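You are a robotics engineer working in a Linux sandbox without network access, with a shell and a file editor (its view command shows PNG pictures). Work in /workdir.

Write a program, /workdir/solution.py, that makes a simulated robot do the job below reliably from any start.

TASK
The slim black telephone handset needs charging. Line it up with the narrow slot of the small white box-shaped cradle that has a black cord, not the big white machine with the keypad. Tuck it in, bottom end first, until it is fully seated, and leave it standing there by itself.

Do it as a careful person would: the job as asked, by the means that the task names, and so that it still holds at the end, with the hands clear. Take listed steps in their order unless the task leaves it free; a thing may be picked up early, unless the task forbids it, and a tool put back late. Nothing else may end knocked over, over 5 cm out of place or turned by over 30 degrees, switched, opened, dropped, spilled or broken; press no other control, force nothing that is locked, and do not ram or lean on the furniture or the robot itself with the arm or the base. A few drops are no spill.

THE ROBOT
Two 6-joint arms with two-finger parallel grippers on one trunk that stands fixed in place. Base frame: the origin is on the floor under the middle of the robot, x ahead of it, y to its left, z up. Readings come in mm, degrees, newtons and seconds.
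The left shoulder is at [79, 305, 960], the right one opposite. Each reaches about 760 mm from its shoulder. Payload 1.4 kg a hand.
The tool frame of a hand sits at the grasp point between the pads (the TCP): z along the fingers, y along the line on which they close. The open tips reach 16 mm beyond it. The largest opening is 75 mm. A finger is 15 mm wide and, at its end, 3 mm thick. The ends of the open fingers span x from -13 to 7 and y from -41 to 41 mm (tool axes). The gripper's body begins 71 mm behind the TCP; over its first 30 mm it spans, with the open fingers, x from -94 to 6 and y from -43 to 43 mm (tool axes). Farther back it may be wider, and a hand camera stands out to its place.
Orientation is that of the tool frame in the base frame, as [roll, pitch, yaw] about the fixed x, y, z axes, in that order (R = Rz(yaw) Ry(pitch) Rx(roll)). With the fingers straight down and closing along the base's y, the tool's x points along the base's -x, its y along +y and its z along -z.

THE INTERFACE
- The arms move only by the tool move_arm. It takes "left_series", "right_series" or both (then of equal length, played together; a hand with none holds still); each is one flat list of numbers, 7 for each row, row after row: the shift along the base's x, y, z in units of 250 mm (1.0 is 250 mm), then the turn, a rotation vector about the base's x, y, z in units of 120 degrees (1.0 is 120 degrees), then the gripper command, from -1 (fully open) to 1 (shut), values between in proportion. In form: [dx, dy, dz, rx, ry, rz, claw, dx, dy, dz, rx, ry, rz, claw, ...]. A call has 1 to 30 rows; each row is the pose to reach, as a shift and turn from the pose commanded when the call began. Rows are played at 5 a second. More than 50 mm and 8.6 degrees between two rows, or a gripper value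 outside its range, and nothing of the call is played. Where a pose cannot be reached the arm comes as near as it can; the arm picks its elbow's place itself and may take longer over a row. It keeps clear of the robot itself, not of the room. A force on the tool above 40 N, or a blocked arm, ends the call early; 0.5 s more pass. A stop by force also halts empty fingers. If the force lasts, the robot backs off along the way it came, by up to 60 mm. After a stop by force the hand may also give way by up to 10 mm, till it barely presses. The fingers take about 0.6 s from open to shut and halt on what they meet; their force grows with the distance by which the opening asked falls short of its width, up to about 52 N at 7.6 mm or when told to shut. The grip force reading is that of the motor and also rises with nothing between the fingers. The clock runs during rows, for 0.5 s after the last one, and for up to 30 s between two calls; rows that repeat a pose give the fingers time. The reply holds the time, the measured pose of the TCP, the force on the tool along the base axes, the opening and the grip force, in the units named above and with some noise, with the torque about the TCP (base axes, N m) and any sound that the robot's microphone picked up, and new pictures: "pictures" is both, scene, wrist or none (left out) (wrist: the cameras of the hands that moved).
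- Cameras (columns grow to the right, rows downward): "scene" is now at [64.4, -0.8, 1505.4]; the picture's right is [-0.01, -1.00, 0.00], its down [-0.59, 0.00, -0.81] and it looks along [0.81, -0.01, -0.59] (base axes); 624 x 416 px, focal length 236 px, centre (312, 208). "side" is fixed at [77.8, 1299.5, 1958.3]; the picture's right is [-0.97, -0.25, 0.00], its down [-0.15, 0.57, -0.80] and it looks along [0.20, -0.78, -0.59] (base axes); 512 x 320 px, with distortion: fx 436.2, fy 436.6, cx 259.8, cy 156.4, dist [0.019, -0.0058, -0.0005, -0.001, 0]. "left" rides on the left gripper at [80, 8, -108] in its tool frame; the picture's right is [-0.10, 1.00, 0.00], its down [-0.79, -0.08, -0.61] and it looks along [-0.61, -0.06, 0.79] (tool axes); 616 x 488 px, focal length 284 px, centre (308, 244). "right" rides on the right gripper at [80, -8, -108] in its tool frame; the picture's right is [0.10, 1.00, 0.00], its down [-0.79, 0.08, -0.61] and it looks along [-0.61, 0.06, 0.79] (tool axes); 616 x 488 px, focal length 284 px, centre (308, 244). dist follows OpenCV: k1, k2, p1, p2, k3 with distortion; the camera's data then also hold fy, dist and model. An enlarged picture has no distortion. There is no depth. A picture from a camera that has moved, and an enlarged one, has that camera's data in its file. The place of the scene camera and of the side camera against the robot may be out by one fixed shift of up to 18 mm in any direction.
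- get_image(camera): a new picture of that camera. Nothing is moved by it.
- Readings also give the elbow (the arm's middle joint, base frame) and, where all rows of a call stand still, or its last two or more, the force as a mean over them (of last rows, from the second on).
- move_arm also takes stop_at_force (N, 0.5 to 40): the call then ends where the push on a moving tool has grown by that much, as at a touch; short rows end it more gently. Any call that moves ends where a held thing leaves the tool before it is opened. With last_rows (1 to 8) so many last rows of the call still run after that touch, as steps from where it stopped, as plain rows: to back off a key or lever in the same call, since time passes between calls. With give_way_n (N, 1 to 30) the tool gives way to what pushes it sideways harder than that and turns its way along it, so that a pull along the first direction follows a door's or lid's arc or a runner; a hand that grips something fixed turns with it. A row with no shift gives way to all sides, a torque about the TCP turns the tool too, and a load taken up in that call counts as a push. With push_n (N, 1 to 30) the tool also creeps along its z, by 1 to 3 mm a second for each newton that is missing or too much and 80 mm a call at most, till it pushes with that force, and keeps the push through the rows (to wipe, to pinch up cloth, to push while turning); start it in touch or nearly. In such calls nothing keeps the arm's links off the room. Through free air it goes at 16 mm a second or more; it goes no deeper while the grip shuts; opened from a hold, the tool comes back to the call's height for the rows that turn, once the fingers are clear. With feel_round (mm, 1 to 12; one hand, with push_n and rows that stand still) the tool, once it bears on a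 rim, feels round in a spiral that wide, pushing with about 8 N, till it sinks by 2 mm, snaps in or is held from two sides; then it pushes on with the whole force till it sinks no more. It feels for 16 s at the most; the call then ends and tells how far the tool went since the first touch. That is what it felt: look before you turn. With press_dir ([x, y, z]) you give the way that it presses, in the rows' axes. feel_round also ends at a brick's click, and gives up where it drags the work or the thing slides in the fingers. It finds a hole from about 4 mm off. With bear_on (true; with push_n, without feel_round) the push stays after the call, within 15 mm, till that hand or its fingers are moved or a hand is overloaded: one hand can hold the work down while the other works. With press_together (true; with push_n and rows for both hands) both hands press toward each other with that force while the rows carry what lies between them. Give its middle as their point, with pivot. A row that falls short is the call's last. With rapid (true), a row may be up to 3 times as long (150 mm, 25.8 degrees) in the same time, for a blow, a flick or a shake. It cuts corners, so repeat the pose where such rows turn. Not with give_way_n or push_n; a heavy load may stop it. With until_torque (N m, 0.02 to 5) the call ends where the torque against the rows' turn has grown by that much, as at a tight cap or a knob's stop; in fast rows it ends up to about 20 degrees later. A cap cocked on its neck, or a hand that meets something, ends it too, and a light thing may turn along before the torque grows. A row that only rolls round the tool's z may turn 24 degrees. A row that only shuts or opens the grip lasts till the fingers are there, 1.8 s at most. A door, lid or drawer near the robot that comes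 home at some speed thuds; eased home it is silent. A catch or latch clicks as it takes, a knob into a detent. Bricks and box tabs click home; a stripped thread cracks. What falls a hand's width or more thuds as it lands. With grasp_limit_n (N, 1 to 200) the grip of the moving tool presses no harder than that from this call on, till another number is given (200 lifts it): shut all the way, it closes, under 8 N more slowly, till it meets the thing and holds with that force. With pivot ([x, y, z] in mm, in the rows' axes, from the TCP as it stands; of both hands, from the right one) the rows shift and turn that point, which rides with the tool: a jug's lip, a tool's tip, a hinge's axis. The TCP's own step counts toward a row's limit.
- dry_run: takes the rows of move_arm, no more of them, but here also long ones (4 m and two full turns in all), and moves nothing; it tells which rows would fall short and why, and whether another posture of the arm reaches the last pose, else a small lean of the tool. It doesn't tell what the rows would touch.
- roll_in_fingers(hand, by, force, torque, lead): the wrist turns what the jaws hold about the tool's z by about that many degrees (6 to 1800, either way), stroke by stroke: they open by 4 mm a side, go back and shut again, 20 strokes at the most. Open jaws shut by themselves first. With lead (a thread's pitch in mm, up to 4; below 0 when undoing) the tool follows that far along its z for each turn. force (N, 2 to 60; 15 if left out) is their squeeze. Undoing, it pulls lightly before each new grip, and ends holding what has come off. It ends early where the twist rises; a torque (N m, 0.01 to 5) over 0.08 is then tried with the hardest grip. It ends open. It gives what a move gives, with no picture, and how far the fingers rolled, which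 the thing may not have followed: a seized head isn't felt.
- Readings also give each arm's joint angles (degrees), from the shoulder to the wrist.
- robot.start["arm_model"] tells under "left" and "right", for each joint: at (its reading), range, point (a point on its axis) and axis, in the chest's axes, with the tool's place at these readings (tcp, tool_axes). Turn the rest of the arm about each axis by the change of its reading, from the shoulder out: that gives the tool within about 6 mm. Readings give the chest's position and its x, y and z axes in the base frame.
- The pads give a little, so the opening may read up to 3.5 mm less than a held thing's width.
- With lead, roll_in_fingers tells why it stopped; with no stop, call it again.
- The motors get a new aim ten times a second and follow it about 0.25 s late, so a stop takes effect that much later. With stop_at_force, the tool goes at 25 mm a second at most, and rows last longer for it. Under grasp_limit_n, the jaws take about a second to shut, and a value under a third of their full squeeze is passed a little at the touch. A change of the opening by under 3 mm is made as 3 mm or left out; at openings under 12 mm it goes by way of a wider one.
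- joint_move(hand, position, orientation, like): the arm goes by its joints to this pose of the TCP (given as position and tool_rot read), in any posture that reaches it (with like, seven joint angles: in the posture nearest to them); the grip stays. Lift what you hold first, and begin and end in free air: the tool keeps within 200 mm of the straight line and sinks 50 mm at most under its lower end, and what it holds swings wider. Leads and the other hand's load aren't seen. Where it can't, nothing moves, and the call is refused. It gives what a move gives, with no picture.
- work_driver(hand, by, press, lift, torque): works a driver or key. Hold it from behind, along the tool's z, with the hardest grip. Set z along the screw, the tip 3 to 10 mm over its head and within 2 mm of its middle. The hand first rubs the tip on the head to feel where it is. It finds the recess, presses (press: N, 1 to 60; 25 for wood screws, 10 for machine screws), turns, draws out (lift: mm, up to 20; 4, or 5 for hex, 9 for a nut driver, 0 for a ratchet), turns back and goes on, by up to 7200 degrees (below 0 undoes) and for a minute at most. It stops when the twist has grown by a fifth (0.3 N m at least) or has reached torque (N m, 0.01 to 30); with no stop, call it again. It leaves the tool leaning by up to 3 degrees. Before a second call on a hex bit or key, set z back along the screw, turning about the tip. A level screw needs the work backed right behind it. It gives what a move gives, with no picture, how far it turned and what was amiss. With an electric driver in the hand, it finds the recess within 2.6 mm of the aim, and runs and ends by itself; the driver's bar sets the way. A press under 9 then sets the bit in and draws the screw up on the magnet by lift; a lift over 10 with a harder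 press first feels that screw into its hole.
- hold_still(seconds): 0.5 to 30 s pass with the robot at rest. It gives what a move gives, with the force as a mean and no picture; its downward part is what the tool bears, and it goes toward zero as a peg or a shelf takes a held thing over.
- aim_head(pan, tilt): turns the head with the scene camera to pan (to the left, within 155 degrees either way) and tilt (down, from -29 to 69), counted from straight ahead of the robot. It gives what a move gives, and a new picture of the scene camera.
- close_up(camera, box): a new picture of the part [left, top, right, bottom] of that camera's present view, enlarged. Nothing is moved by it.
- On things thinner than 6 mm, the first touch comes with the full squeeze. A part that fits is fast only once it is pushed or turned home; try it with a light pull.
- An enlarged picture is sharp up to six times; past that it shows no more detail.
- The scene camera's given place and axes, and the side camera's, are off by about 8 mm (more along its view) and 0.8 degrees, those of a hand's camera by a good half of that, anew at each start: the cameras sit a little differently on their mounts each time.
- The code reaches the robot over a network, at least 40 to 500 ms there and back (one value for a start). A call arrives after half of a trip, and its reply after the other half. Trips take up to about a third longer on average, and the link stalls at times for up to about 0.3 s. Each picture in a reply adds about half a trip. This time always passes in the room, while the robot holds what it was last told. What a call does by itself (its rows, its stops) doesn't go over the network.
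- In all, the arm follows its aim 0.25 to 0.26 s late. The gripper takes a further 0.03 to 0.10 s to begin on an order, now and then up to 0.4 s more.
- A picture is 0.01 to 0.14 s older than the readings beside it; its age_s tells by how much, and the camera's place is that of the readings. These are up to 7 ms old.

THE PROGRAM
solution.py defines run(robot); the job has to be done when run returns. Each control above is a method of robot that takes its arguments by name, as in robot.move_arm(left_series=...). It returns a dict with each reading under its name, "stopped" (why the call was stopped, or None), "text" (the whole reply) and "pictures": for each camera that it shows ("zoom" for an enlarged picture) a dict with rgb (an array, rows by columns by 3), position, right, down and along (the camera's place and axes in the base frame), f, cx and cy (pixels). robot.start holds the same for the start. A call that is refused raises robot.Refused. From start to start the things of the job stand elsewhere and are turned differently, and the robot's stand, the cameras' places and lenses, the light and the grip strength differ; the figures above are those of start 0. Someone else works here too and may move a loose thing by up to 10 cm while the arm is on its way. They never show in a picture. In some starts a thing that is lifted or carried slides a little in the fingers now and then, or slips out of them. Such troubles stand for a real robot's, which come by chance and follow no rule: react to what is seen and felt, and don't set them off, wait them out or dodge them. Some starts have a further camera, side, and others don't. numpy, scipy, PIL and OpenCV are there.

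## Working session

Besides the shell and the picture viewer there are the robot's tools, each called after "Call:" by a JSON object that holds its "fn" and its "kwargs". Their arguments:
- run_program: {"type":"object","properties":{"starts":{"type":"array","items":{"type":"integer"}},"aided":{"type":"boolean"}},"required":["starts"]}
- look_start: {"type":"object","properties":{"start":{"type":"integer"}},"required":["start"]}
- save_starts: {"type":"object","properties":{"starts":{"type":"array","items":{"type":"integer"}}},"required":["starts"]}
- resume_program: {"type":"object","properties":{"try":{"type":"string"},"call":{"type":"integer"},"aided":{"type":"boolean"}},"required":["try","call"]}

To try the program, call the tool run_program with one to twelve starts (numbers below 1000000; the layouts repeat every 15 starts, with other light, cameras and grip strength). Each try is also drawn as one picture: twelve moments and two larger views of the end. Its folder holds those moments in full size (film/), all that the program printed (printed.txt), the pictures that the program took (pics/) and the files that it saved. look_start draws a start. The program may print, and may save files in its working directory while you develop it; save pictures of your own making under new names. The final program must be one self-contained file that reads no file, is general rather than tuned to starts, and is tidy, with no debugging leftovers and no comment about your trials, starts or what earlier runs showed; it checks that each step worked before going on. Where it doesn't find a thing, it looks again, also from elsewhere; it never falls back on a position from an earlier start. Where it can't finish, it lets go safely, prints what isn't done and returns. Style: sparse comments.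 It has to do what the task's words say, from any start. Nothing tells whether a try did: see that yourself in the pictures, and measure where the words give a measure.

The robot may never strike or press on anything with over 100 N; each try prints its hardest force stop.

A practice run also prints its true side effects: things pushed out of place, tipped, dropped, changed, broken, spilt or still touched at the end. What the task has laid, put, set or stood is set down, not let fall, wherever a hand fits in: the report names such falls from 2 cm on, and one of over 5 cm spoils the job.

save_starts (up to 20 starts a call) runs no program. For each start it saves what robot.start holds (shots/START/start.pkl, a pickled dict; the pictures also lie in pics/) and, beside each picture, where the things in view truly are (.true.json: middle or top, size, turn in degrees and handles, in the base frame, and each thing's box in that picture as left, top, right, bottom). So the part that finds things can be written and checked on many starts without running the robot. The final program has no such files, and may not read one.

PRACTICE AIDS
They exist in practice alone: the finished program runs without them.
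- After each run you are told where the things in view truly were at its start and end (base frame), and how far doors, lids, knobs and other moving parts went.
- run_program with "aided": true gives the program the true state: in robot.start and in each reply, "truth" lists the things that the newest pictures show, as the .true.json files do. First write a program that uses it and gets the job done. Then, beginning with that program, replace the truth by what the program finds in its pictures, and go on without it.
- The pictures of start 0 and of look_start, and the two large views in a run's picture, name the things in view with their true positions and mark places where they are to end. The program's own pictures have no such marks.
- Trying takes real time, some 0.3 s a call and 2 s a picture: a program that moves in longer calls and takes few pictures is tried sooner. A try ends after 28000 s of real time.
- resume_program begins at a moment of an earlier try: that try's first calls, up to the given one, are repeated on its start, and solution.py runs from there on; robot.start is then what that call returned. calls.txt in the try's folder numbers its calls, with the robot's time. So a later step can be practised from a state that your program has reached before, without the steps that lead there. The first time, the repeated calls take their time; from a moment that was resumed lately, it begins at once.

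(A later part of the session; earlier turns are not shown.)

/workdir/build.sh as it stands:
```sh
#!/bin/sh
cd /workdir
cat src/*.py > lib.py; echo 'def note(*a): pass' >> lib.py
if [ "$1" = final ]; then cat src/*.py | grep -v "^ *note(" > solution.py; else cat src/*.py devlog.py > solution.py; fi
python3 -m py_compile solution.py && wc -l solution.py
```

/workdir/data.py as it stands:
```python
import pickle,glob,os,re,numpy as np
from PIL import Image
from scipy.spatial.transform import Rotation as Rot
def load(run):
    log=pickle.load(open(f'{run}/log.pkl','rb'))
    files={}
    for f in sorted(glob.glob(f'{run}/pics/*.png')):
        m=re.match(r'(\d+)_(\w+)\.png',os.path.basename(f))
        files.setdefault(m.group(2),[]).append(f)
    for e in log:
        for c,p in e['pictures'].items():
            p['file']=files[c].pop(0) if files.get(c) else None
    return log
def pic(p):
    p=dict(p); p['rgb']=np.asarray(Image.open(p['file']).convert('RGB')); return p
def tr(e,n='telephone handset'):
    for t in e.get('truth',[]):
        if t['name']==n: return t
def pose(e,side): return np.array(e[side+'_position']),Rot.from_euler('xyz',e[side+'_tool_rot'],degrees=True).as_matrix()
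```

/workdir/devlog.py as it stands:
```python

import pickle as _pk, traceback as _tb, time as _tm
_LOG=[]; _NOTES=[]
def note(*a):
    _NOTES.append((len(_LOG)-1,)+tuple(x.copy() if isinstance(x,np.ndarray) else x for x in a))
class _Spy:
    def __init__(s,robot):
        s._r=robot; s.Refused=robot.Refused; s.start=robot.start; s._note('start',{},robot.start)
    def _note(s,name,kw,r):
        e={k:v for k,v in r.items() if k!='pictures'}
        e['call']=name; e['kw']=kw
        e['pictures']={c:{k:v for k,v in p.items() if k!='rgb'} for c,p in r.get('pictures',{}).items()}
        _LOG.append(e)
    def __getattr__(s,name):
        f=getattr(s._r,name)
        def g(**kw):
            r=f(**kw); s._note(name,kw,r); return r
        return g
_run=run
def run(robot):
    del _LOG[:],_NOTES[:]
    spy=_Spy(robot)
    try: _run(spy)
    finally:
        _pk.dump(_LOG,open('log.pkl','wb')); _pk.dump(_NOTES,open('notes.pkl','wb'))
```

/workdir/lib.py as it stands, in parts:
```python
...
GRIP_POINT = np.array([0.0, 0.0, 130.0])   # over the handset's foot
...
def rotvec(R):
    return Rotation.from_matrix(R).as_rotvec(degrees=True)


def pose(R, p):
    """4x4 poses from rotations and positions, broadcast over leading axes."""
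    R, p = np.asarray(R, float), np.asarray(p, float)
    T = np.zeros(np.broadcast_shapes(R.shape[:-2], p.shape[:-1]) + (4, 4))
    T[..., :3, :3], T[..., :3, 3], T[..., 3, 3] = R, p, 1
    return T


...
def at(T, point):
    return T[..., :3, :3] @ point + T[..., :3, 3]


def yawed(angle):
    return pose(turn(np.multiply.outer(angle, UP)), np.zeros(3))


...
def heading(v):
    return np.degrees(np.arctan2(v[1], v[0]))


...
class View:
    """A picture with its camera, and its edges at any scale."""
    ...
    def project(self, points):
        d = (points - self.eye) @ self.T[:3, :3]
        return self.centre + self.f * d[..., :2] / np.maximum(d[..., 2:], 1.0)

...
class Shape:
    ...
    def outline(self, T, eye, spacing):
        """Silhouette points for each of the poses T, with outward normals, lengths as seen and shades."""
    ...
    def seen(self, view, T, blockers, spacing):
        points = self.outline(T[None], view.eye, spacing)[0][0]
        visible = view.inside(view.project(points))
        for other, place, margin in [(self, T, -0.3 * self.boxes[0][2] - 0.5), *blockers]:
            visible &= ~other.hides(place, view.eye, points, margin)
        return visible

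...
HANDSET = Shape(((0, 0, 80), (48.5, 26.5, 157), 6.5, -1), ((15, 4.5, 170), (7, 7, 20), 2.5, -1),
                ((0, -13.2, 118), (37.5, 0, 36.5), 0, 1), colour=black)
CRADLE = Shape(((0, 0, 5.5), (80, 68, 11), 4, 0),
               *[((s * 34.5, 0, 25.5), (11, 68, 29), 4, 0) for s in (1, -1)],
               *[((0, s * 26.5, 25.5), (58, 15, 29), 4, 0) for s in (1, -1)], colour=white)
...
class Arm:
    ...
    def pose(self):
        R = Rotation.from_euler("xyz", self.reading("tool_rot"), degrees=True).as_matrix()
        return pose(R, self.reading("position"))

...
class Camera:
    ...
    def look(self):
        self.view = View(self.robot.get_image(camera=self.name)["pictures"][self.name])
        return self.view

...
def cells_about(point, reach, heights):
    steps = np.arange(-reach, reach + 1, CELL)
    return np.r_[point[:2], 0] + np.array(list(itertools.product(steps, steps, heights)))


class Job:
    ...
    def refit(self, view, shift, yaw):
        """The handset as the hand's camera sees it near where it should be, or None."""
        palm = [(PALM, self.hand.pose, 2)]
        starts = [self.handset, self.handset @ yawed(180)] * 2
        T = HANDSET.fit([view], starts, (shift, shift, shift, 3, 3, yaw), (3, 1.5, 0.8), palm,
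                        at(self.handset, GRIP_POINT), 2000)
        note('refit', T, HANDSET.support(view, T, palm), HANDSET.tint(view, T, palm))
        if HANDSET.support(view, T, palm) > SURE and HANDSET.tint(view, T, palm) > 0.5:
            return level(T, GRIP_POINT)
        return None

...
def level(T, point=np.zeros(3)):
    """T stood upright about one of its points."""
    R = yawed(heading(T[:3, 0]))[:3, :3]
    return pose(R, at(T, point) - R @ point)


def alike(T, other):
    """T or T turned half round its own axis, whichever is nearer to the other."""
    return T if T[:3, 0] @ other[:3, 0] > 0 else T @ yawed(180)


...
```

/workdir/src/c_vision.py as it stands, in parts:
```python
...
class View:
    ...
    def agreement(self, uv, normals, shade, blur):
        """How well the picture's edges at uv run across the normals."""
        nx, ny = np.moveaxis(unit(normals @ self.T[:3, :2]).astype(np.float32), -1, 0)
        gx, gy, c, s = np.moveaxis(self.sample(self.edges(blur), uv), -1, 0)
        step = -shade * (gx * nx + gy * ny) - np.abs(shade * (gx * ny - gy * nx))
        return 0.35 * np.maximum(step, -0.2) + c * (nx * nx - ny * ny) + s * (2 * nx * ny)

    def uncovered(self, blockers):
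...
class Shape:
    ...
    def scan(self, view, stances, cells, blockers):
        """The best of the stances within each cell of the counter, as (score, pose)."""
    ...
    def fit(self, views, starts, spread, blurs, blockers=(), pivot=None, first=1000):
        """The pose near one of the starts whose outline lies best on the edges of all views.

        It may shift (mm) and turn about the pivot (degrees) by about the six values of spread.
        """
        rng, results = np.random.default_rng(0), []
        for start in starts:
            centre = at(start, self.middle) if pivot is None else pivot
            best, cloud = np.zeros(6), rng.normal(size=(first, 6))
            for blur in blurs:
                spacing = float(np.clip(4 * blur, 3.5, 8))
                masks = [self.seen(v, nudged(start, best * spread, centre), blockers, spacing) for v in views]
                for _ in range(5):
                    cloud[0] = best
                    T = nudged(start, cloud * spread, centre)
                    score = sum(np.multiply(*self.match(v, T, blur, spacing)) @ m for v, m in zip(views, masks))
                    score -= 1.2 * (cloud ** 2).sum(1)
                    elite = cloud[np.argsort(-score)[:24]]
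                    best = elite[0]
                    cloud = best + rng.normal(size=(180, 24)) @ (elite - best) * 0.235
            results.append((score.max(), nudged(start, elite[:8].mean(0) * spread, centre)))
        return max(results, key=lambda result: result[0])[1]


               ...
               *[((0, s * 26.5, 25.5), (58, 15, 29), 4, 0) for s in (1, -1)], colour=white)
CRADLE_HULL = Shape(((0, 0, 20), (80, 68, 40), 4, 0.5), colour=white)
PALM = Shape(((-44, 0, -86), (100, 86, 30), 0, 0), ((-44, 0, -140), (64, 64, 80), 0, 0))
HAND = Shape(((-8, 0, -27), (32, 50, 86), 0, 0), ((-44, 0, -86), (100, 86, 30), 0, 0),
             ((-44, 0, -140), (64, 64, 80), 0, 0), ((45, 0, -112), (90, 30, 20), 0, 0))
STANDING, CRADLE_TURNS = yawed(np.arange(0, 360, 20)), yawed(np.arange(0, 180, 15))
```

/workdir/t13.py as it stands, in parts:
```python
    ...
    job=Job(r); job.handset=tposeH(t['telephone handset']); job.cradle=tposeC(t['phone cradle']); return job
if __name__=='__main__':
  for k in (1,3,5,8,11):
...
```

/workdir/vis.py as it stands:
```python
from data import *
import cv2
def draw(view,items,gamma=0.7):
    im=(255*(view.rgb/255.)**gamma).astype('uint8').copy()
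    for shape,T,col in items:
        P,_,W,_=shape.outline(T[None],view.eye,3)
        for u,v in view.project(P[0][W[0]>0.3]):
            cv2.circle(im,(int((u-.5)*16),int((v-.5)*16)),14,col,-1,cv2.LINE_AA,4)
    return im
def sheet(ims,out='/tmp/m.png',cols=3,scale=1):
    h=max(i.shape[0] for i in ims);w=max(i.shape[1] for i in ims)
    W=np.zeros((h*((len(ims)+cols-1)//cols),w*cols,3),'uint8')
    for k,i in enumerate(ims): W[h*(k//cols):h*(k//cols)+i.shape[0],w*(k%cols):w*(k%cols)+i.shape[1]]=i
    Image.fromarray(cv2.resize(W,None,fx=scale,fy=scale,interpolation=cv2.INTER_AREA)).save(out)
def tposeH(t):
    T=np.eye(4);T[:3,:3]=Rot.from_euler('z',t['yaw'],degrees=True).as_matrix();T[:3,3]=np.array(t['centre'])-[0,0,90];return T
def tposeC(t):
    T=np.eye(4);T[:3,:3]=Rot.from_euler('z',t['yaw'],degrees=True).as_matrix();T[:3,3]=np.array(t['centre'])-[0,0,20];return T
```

Call:
{"fn": "run_program", "kwargs": {"starts": [20,23,30], "aided": true}}

```text
start 20: the program crashed; ended at 35 s after 16 calls; force stops 0; side effects: none; picture: runs/007_start20/film.png
truly, at the start (base frame, mm): telephone handset middle [698.0, -158.0, 1005.0], turned 179.0 degrees; phone cradle slot top [600.0, -210.0, 926.0], turned 90.0 degrees; amber tumbler middle [435.0, 180.0, 965.0], turned -2.0 degrees; tissue box middle [530.0, 400.0, 1005.0], turned -88.0 degrees; trail mix pouch middle [530.0, 210.0, 1000.0], turned -35.0 degrees; phone cradle middle [600.0, -210.0, 935.0], turned 0.0 degrees; candy dish cover middle [440.0, 0.0, 945.0], turned -2.0 degrees; phone cradle cord middle [705.0, -284.0, 839.0]; end cupboard left door middle [409.0, 340.0, 493.0], turned to 0.0 degrees (shut 0.0, open 100.0); glasses case middle [700.0, 170.0, 926.0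], turned -80.0 degrees; glasses case lid middle [700.0, 170.0, 952.0], turned to -0.0 degrees (shut 0.0, open 105.0)
truly, at the end (base frame, mm): telephone handset middle [698.0, -158.0, 1005.0], turned 179.0 degrees; phone cradle slot top [600.0, -210.0, 926.0], turned 90.0 degrees; amber tumbler middle [435.0, 180.0, 965.0], turned -2.0 degrees; phone cradle middle [600.0, -210.0, 935.0], turned 0.0 degrees; tissue box middle [530.0, 400.0, 1005.0], turned -88.0 degrees; trail mix pouch middle [530.0, 210.0, 1000.0], turned -35.0 degrees; answering machine middle [915.0, -160.0, 957.0], turned -90.0 degrees; candy dish cover middle [440.0, 0.0, 945.0], turned -2.0 degrees; phone cradle cord middle [705.0, -284.0, 839.0]; mints pouch middle [895.0, 70.0, 1019.0], turned -90.0 degrees; toy flower middle [850.0, 138.0, 1043.0], turned -60.0 degrees; odds basket middle [870.0, 100.0, 975.0], turned -90.0 degrees; glasses case lid middle [700.0, 170.0, 952.0], turned to -0.0 degrees (shut 0.0, open 105.0); glasses case middle [700.0, 170.0, 926.0], turned -80.0 degrees; end cupboard left door middle [409.0, 340.0, 493.0], turned to 0.0 degrees (shut 0.0, open 100.0); recipe box middle [560.0, 640.0, 943.0], turned -90.0 degrees
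truly, parts that move: end cupboard left door turns from 0 (shut) to 100 (open) degrees: 0 at the start, 0 to 0 on the way, 0 at the end; glasses case lid turns from 0 (shut) to 105 (open) degrees: -0 at the start, -0 to -0 on the way, -0 at the end; recipe box lid turns from 0 (shut) to 105 (open) degrees: -0 at the start, -0 to -0 on the way, -0 at the end
Traceback (most recent call last):
  File "solution.py", line 858, in run
    try: _run(spy)
         ~~~~^^^^^
  File "solution.py", line 822, in run
    job.pick_up()
    ~~~~~~~~~~~^^
  File "solution.py", line 601, in pick_up
    hand.settle(self.grasp_pose(back), 4, tries=3)
    ~~~~~~~~~~~^^^^^^^^^^^^^^^^^^^^^^^^^^^^^^^^^^^
  File "solution.py", line 405, in settle
    self.move(goal, speed)
    ~~~~~~~~~^^^^^^^^^^^^^
  File "solution.py", line 395, in move
    reply = self.job.robot.move_arm(**{f"{self.side}_series": rows.ravel().tolist()})
  File "solution.py", line 852, in g
    r=f(**kw); s._note(name,kw,r); return r
Refused: row 15 steps farther than a row can; nothing moved

start 23: the program crashed; ended at 202 s after 135 calls; force stops 0; side effects: none; picture: runs/007_start23/film.png
truly, at the start (base frame, mm): telephone handset middle [616.0, 120.0, 1005.0], turned -13.0 degrees; phone cradle slot top [550.0, -60.0, 926.0], turned 90.0 degrees; amber tumbler middle [385.0, 330.0, 965.0], turned -2.0 degrees; tissue box middle [480.0, 550.0, 1005.0], turned -88.0 degrees; trail mix pouch middle [480.0, 360.0, 1000.0], turned -35.0 degrees; phone cradle middle [550.0, -60.0, 935.0], turned 0.0 degrees; phone cradle cord middle [655.0, -134.0, 839.0]; phone cradle plug middle [650.0, -112.0, 800.0], turned 0.0 degrees; dog treat bag middle [630.0, -240.0, 615.0], turned -20.0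 degrees; candy dish cover middle [390.0, 150.0, 945.0], turned -2.0 degrees; cork coaster middle [385.0, 830.0, 919.0], turned 9.0 degrees; recipe box lid middle [509.0, 790.0, 984.0], turned to -0.0 degrees (shut 0.0, open 105.0); recipe box middle [510.0, 790.0, 943.0], turned -90.0 degrees; glasses case lid middle [650.0, 320.0, 952.0], turned to -0.0 degrees (shut 0.0, open 105.0)
truly, at the end (base frame, mm): telephone handset middle [616.0, 123.0, 1005.0], turned 2.0 degrees; phone cradle slot top [551.0, -60.0, 926.0], turned 90.0 degrees; phone cradle middle [551.0, -60.0, 935.0], turned 0.0 degrees; glasses case lid middle [650.0, 320.0, 952.0], turned to -0.0 degrees (shut 0.0, open 105.0); candy dish cover middle [390.0, 150.0, 945.0], turned -2.0 degrees; glasses case middle [650.0, 320.0, 926.0], turned -80.0 degrees; toy flower middle [800.0, 288.0, 1043.0], turned -60.0 degrees; trail mix pouch middle [480.0, 360.0, 1000.0], turned -35.0 degrees; mints pouch middle [845.0, 220.0, 1019.0], turned -90.0 degrees; odds basket middle [820.0, 250.0, 975.0], turned -90.0 degrees; amber tumbler middle [385.0, 330.0, 965.0], turned -2.0 degrees; answering machine middle [865.0, -10.0, 957.0], turned -90.0 degrees; phone cradle cord middle [656.0, -134.0, 839.0]; phone cradle plug middle [650.0, -112.0, 800.0], turned 0.0 degrees; stud finder middle [690.0, 520.0, 1000.0], turned -60.0 degrees
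truly, parts that move: recipe box lid turns from 0 (shut) to 105 (open) degrees: -0 at the start, -0 to -0 on the way, -0 at the end; glasses case lid turns from 0 (shut) to 105 (open) degrees: -0 at the start, -0 to -0 on the way, -0 at the end; blind vane turns from -15 (shut) to 60 (open) degrees: 0 at the start, 0 to 0 on the way, 0 at the end; blind vane turns from -15 (shut) to 60 (open) degrees: 0 at the start, 0 to 0 on the way, 0 at the end; blind vane turns from -15 (shut) to 60 (open) degrees: 0 at the start, 0 to 0 on the way, 0 at the end
Setback: the cradle can't be seen from two sides.
Traceback (most recent call last):
  File "solution.py", line 858, in run
    try: _run(spy)
         ~~~~^^^^^
  File "solution.py", line 822, in run
    job.pick_up()
    ~~~~~~~~~~~^^
  File "solution.py", line 601, in pick_up
    hand.settle(self.grasp_pose(back), 4, tries=3)
    ~~~~~~~~~~~^^^^^^^^^^^^^^^^^^^^^^^^^^^^^^^^^^^
  File "solution.py", line 405, in settle
    self.move(goal, speed)
    ~~~~~~~~~^^^^^^^^^^^^^
  File "solution.py", line 395, in move
    reply = self.job.robot.move_arm(**{f"{self.side}_series": rows.ravel().tolist()})
  File "solution.py", line 852, in g
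    r=f(**kw); s._note(name,kw,r); return r
Refused: row 15 steps farther than a row can; nothing moved

start 30: the program crashed; ended at 45 s after 29 calls; force stops 0; side effects: none; picture: runs/007_start30/film.png
truly, at the start (base frame, mm): telephone handset middle [527.0, -73.0, 1005.0], turned -137.0 degrees; phone cradle slot top [600.0, -160.0, 926.0], turned 90.0 degrees; amber tumbler middle [435.0, 230.0, 965.0], turned -2.0 degrees; phone cradle middle [600.0, -160.0, 935.0], turned 0.0 degrees; tissue box middle [530.0, 450.0, 1005.0], turned -88.0 degrees; trail mix pouch middle [530.0, 260.0, 1000.0], turned -35.0 degrees; phone cradle cord middle [705.0, -234.0, 839.0]; phone cradle plug middle [700.0, -212.0, 800.0], turned 0.0 degrees; candy dish cover middle [440.0, 50.0, 945.0], turned -2.0 degrees; cork coaster middle [435.0, 730.0, 919.0], turned 9.0 degrees; dog treat bag middle [680.0, -340.0, 615.0], turned -20.0 degrees; end cupboard left door middle [409.0, 390.0, 493.0], turned to 0.0 degrees (shut 0.0, open 100.0); recipe box middle [560.0, 690.0, 943.0], turned -90.0 degrees; recipe box lid middle [559.0, 690.0, 984.0], turned to -0.0 degrees (shut 0.0, open 105.0); glasses case middle [700.0, 220.0, 926.0], turned -80.0 degrees; glasses case lid middle [700.0, 220.0, 952.0], turned to -0.0 degrees (shut 0.0, open 105.0)
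truly, at the end (base frame, mm): telephone handset middle [530.0, -70.0, 1006.0], turned -137.0 degrees; phone cradle slot top [600.0, -160.0, 926.0], turned 90.0 degrees; phone cradle middle [600.0, -160.0, 935.0], turned 0.0 degrees; candy dish cover middle [440.0, 50.0, 945.0], turned -2.0 degrees; amber tumbler middle [435.0, 230.0, 965.0], turned -2.0 degrees; tissue box middle [530.0, 450.0, 1005.0], turned -88.0 degrees; trail mix pouch middle [530.0, 260.0, 1000.0], turned -35.0 degrees; glasses case lid middle [700.0, 220.0, 952.0], turned to -0.0 degrees (shut 0.0, open 105.0); phone cradle cord middle [705.0, -234.0, 839.0]; glasses case middle [700.0, 220.0, 926.0], turned -80.0 degrees; toy flower middle [850.0, 188.0, 1043.0], turned -60.0 degrees; cork coaster middle [435.0, 730.0, 919.0], turned 9.0 degrees; mints pouch middle [895.0, 120.0, 1019.0], turned -90.0 degrees; odds basket middle [870.0, 150.0, 975.0], turned -90.0 degrees; answering machine middle [915.0, -110.0, 957.0], turned -90.0 degrees; end cupboard left door middle [409.0, 390.0, 493.0], turned to 0.0 degrees (shut 0.0, open 100.0)
truly, parts that move: end cupboard left door turns from 0 (shut) to 100 (open) degrees: 0 at the start, 0 to 0 on the way, 0 at the end; recipe box lid turns from 0 (shut) to 105 (open) degrees: -0 at the start, -0 to -0 on the way, -0 at the end; glasses case lid turns from 0 (shut) to 105 (open) degrees: -0 at the start, -0 to -0 on the way, -0 at the end
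Traceback (most recent call last):
  File "solution.py", line 858, in run
    try: _run(spy)
         ~~~~^^^^^
  File "solution.py", line 822, in run
    job.pick_up()
    ~~~~~~~~~~~^^
  File "solution.py", line 601, in pick_up
    hand.settle(self.grasp_pose(back), 4, tries=3)
    ~~~~~~~~~~~^^^^^^^^^^^^^^^^^^^^^^^^^^^^^^^^^^^
  File "solution.py", line 405, in settle
    self.move(goal, speed)
    ~~~~~~~~~^^^^^^^^^^^^^
  File "solution.py", line 395, in move
    reply = self.job.robot.move_arm(**{f"{self.side}_series": rows.ravel().tolist()})
  File "solution.py", line 852, in g
    r=f(**kw); s._note(name,kw,r); return r
Refused: row 15 steps farther than a row can; nothing moved
```

```bash
cd /workdir && python3 - <<'E'
s=open('src/f_job.py').read()
s=s.replace("            return level(T, GRIP_POINT)\n        return None","            return level(alike(T, self.handset), GRIP_POINT)\n        return None")
open('src/f_job.py','w').write(s)
E
./build.sh
cat > rep.py <<'E'
import sys
from vis import *
from lib import *
import lib
from data import pose as dpose
np.set_printoptions(suppress=True,precision=1,linewidth=200)
def fmt(x):
    if isinstance(x,np.ndarray) and x.shape==(4,4):
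        R=x[:3,:3]; y=heading(R[:,0]); w=rotvec(R@yawed(-y)[:3,:3])
        return '<%.1f %.1f %.1f y%.0f t%.1f,%.1f>'%(*x[:3,3],y,w[0],w[1])
    if isinstance(x,(float,np.floating)): return '%.2f'%x
    if isinstance(x,(list,tuple)): return '['+' '.join(fmt(v) for v in x)+']'
    return str(x)
def truth(L,i):
    h=c=None
    for e in L[i::-1]:
        h=h or tr(e); c=c or tr(e,'phone cradle')
        if h and c: return h,c
    return h,c
def report(run,moves=False,a=0,b=9999,skip=()):
    L=load(run); N=pickle.load(open(run+'/notes.pkl','rb'))
    for i,e in enumerate(L):
        if not a<=i<=b: continue
        if moves and e['call']=='move_arm':
            k=[k for k in e['kw'] if 'series' in k][0]; side=k.split('_')[0]; r=np.reshape(e['kw'][k],(-1,7))
            print(f"  {i} t{e['clock']:.0f} {side[0]} d{r[-1,:3]*250} w{r[-1,3:6]*120} n{len(r)} -> {np.array(e[side+'_position'])} g{e[side+'_grip_width']} {e['stopped'] or ''}")
        for n in N:
            if n[0]==i and n[1] not in skip:
                h,c=truth(L,i); s=''
                if h and n[1] in('survey','refit'): s=f" TRUE H{h['centre']} y{h['yaw']}"+(f" C{c['centre']} y{c['yaw']}" if n[1]=='survey' else '')
                if h and n[1]=='measure':
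                    rel=at(inv(tposeC(c)),np.array(h['centre'])); s=f" TRUE t{h['tilt']} y{h['yaw']-c['yaw']} err{at(n[2],[0,0,90])-rel}"
                print(i,' '.join(fmt(x) for x in n[1:]),s)
    print('end clock',[e['clock'] for e in L if 'clock' in e][-1])
def pics(run,idx,cols=4,scale=.75):
    L=load(run); ims=[]
    for i in idx:
        for p in L[i]['pictures'].values():
            im=(255*(pic(p)['rgb']/255.)**.7).astype('uint8').copy(); cv2.putText(im,str(i),(5,25),0,.9,(255,255,0),2); ims.append(im)
    sheet(ims,cols=cols,scale=scale)
if __name__=='__main__':
    A=sys.argv; report(A[1],len(A)>2 and A[2]=='m',*map(int,A[3:5]))
E
python3 rep.py runs/007_start23
```

```text
860 solution.py
4 locate scene True <609.8 120.5 899.8 y-13 t0.4,1.0> 0.98 0.63 
5 locate scene False <545.3 -58.8 900.0 y0 t0.7,-0.2> 0.98 0.97 
5 survey <595.6 117.2 915.0 y-13 t0.0,0.0> <532.8 -57.4 915.0 y0 t0.0,0.0>  TRUE H[616.0, 120.0, 1005.0] y-13.0 C[550.0, -60.0, 935.0] y0.0
5 plan left [0.00 0.00 36.86 20.00] 
10 refit <618.1 115.2 910.9 y-12 t0.0,6.4> 0.99 0.94  TRUE H[616.0, 120.0, 1005.0] y-13.0
13 refit <635.5 107.5 920.3 y-7 t-2.3,-0.6> 0.99 0.99  TRUE H[616.0, 120.0, 1005.0] y-13.0
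16 refit <645.0 106.0 934.4 y-172 t-2.7,-0.7> 0.86 0.83  TRUE H[616.0, 120.0, 1005.0] y-13.0
20 refit <607.6 114.1 923.7 y3 t-0.7,4.3> 0.93 0.97  TRUE H[617.0, 125.0, 1006.0] y-13.0
23 refit <619.8 113.7 919.4 y1 t-2.4,2.0> 0.99 0.99  TRUE H[616.0, 120.0, 1005.0] y-13.0
27 stations [115.  25. 490. -32.] [160.  21. 560.  32.] 9.87 13.62 45.00 
33 locate right False <564.1 -53.5 930.6 y0 t1.0,-2.1> 0.97 0.97 
33 rough <564.1 -53.5 930.6 y0 t1.0,-2.1> <544.4 -45.9 1009.8 y-2 t2.3,-1.7> 0.85 
38 cradle_view scene <544.6 -58.7 900.7 y-0 t1.3,-0.7> 0.63 
40 locate scene False <541.9 -58.6 904.7 y-0 t0.4,-0.7> 0.55 0.68 
41 locate scene False <451.9 -177.6 914.0 y160 t0.6,-0.1> 0.57 0.71 
42 locate scene False <670.0 54.6 908.8 y45 t0.2,-1.2> 0.20 0.94 
43 cradle_view right <563.3 -54.9 931.4 y-0 t0.9,-2.2> 0.97 
47 locate right False <535.5 -34.0 905.9 y0 t1.7,2.2> 0.99 0.98 
48 cradle_view right <535.5 -34.0 906.1 y0 t1.7,2.2> 1.00 
48 measure <-4.8 -0.3 59.8 y-1 t2.7,1.3> <0.6 -0.4 60.4 y0 t0.1,0.3> [1.00 0.94] 2 False  TRUE t3 y-2.0 err[0.2 0.4 0.6]
51 cradle_view right <535.5 -34.1 906.0 y0 t1.8,2.1> 0.98 
55 locate right False <576.2 -41.0 917.5 y178 t-8.8,-2.5> 0.77 0.91 
56 cradle_view right <566.7 -51.5 928.5 y-1 t-0.7,-2.8> 0.91 
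56 measure <0.1 -1.9 49.3 y-1 t-0.8,1.5> <0.1 -1.3 48.5 y0 t-0.3,-0.1> [0.96 0.99] 2 False  TRUE t1 y0.0 err[2.6 1.3 1.3]
59 cradle_view right <563.9 -54.4 931.2 y-0 t1.0,-2.2> 0.96 
63 locate right False <535.4 -33.6 905.4 y-180 t1.8,2.1> 0.91 0.89 
64 cradle_view right <535.4 -33.6 905.4 y0 t1.9,2.1> 0.99 
64 measure <1.5 1.9 48.5 y1 t0.2,-1.5> <-0.3 -0.2 49.5 y0 t0.0,-0.2> [1.00 0.95] 2 False  TRUE t2 y0.0 err[0.1 0.5 0.5]
69 cradle_view right <535.1 -33.7 905.5 y0 t1.8,2.2> 0.99 
73 locate right False <578.2 -40.4 915.7 y-3 t-10.8,-3.0> 0.76 0.92 
74 cradle_view right <573.4 -45.0 922.7 y-3 t-3.7,-3.9> 0.82 
74 measure <-4.7 -3.1 48.7 y-2 t-2.0,6.2> <-0.7 -0.6 47.6 y-0 t0.1,0.3> [0.94 0.75] 2 False  TRUE t1 y-1.0 err[7.1 3.  1.1]
77 cradle_view right <564.5 -54.2 930.7 y0 t1.0,-2.1> 0.96 
81 locate right False <545.6 -28.8 902.2 y98 t5.7,-5.1> 0.64 0.83 
82 locate right False <535.7 -33.7 905.9 y-180 t1.8,2.1> 0.91 0.88 
83 cradle_view right <535.6 -33.9 906.0 y0 t1.7,2.1> 0.99 
83 measure <5.1 1.3 49.8 y1 t2.2,-6.4> <1.7 -0.7 49.2 y-0 t-0.0,-0.4> [1.00 0.95] 2 False  TRUE t8 y1.0 err[0.1 0.8 0.2]
87 cradle_view right <536.2 -33.7 905.8 y-0 t1.8,2.0> 0.99 
91 locate right False <575.8 -15.1 910.8 y87 t0.8,-3.9> 0.61 0.82 
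92 locate right False <589.4 -30.4 911.6 y171 t-8.9,-6.8> 0.70 0.94 
93 locate right False <586.3 -75.3 909.8 y102 t2.9,1.1> 0.44 0.49 
93 setback the cradle can't be seen from two sides 
124 locate scene True <611.4 123.7 897.9 y1 t0.3,0.4> 0.98 0.68 
125 locate scene False <545.5 -58.8 900.2 y0 t1.0,-0.2> 0.98 0.97 
125 survey <595.4 120.0 915.0 y1 t0.0,0.0> <533.2 -57.5 915.0 y0 t0.0,0.0>  TRUE H[616.0, 123.0, 1005.0] y2.0 C[551.0, -60.0, 935.0] y0.0
125 plan left [0.00 0.00 36.47 20.00] 
128 refit <633.2 119.4 908.9 y3 t-1.4,4.4> 0.97 0.97  TRUE H[616.0, 123.0, 1005.0] y2.0
129 locate left True <617.7 119.2 913.8 y3 t-1.5,5.6> 1.00 0.93 
129 plan left [0.00 0.00 36.47 20.00] 
132 refit <631.0 120.1 911.7 y4 t-1.8,2.6> 0.99 0.95  TRUE H[616.0, 123.0, 1005.0] y2.0
134 refit <663.4 115.6 928.2 y-163 t-2.6,-1.4> 0.87 0.87  TRUE H[616.0, 123.0, 1005.0] y2.0
end clock 200.4
```

```bash
cd /workdir && cat >> rep.py <<'E'
def overlay(run,idx,cols=4,scale=1,crop=None):
    L=load(run); N=pickle.load(open(run+'/notes.pkl','rb')); ims=[]
    for i in idx:
        p=list(L[i]['pictures'].values())[0]; v=View(pic(p)); items=[]
        for n in N:
            if n[0]==i:
                if n[1]=='refit': items.append((HANDSET,n[2]))
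                if n[1]=='locate': items.append((HANDSET if n[3] else CRADLE,n[4]))
                if n[1]=='cradle_view': items.append((CRADLE,n[3]))
        im=(255*(v.rgb/255.)**.65).astype('uint8').copy()
        for S,T in items:
            P,_,W,_=S.outline(T[None],v.eye,3)
            for u,w in v.project(P[0][S.seen(v,T,(),3)&(W[0]>.3)]): cv2.circle(im,(int((u-.5)*16),int((w-.5)*16)),14,(0,255,0),-1,cv2.LINE_AA,4)
        if crop: im=im[crop[1]:crop[3],crop[0]:crop[2]].copy()
        cv2.putText(im,str(i),(5,25),0,.9,(255,255,0),2); ims.append(im)
    sheet(ims,cols=cols,scale=scale)
E
python3 - <<'E'
s=open('/workdir/rep.py').read()
a=s.index("if __name__=='__main__':"); b=s.index("def overlay")
open('/workdir/rep.py','w').write(s[:a]+s[b:]+s[a:b])
E
python3 -c "
from rep import *
overlay('runs/007_start23',[10,13,16,20,23,128,132,134,55,73,74,92],crop=(70,0,540,440))"
```

```text
(no output)
```

View /tmp/m.png

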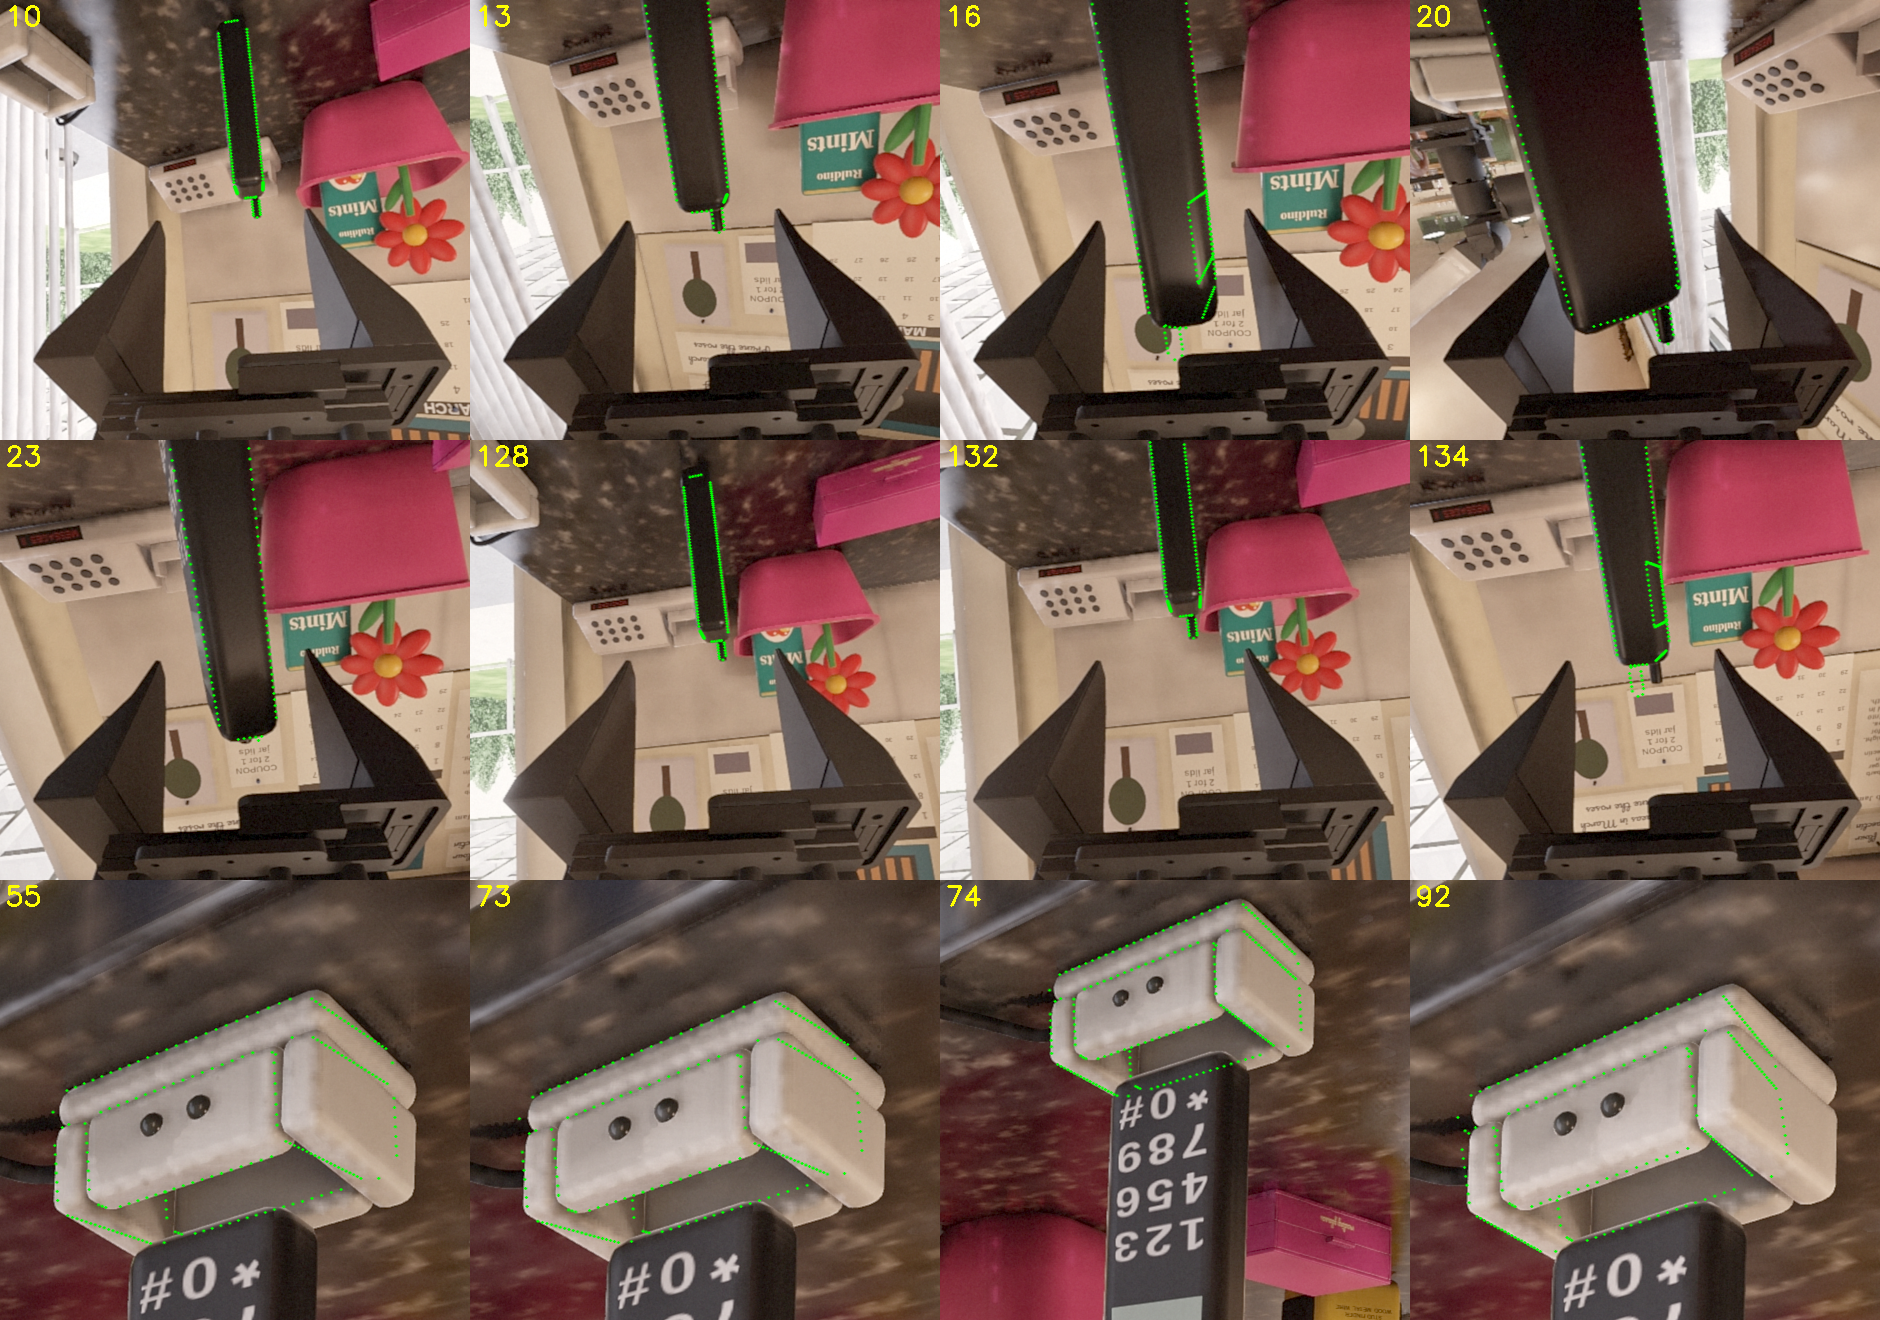

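```bash
cd /workdir && python3 - <<'E'
s=open('src/c_vision.py').read()
s=s.replace('''        return 0.35 * np.maximum(step, -0.2) + c * (nx * nx - ny * ny) + s * (2 * nx * ny)
''','''        match = 0.35 * np.maximum(step, -0.2) + c * (nx * nx - ny * ny) + s * (2 * nx * ny)
        return np.where(shade > 0, np.minimum(match, step), match)
''')
s=s.replace("(80, 68, 40), 4, 0.5)","(80, 68, 40), 4, 0)")
s=s.replace('''                    score = sum(np.multiply(*self.match(v, T, blur, spacing)) @ m for v, m in zip(views, masks))
                    score -= 1.2 * (cloud ** 2).sum(1)
''','''                    score = -2.0 * (cloud ** 2).sum(1)
                    for view, mask in zip(views, masks):
                        match, weight = self.match(view, T, blur, spacing)
                        usual = np.percentile((match * weight) @ mask / (weight @ mask + 1), 95)
                        score += ((match - 0.8 * usual) * weight) @ mask
''')
open('src/c_vision.py','w').write(s)
E
./build.sh; cat > /tmp/a.py <<'E'
import sys; sys.path.insert(0,'/workdir')
from rep import *
L=load('runs/007_start23'); ims=[]
for i in (32,46,54,72,80,90):
    v=View(pic(L[i]['pictures']['zoom'])); e=[e for e in L[:i] if 'left_position' in e][-1]; p,R=dpose(e,'left'); b=[(HAND,lib.pose(R,p),0)]
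    c=sorted(CRADLE_HULL.scan(v,CRADLE_TURNS,cells_about(np.array([545,-58.]),120,[907]),b),key=lambda x:-x[0])[:6]
    print(i,[(round(s,1),fmt(T)) for s,T in c[:4]])
    v.rgb=v.rgb*(.6+.4*v.uncovered(b))[...,None]
    ims.append(draw(v,[(CRADLE_HULL,T,col) for (s,T),col in zip(c,((0,255,0),(255,0,0),(0,0,255)))]))
sheet(ims)
E
python3 /tmp/a.py
```

```text
864 solution.py
32 [(np.float32(9.4), '<585.0 -18.0 907.0 y0 t0.0,0.0>'), (np.float32(7.4), '<575.0 -8.0 907.0 y90 t0.0,0.0>'), (np.float32(6.1), '<580.0 -28.0 907.0 y0 t0.0,0.0>'), (np.float32(5.2), '<490.0 -208.0 907.0 y150 t0.0,0.0>')]
46 [(np.float32(9.5), '<530.0 -38.0 907.0 y0 t0.0,0.0>'), (np.float32(9.0), '<545.0 -28.0 907.0 y90 t0.0,0.0>'), (np.float32(4.1), '<515.0 -28.0 907.0 y30 t0.0,0.0>'), (np.float32(3.6), '<515.0 -38.0 907.0 y0 t0.0,0.0>')]
54 [(np.float32(8.9), '<590.0 -18.0 907.0 y0 t0.0,0.0>'), (np.float32(6.0), '<575.0 -18.0 907.0 y0 t0.0,0.0>'), (np.float32(5.7), '<580.0 -28.0 907.0 y0 t0.0,0.0>'), (np.float32(5.7), '<490.0 -208.0 907.0 y150 t0.0,0.0>')]
72 [(np.float32(8.6), '<590.0 -18.0 907.0 y0 t0.0,0.0>'), (np.float32(5.6), '<585.0 -28.0 907.0 y15 t0.0,0.0>'), (np.float32(5.5), '<575.0 -18.0 907.0 y165 t0.0,0.0>'), (np.float32(5.5), '<490.0 -208.0 907.0 y150 t0.0,0.0>')]
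80 [(np.float32(7.7), '<530.0 -38.0 907.0 y105 t0.0,0.0>'), (np.float32(7.6), '<545.0 -28.0 907.0 y75 t0.0,0.0>'), (np.float32(3.4), '<515.0 -28.0 907.0 y30 t0.0,0.0>'), (np.float32(3.0), '<495.0 -103.0 907.0 y120 t0.0,0.0>')]
90 [(np.float32(9.0), '<590.0 -18.0 907.0 y0 t0.0,0.0>'), (np.float32(5.7), '<585.0 -28.0 907.0 y15 t0.0,0.0>'), (np.float32(5.7), '<575.0 -18.0 907.0 y165 t0.0,0.0>'), (np.float32(5.0), '<575.0 -188.0 907.0 y0 t0.0,0.0>')]
```

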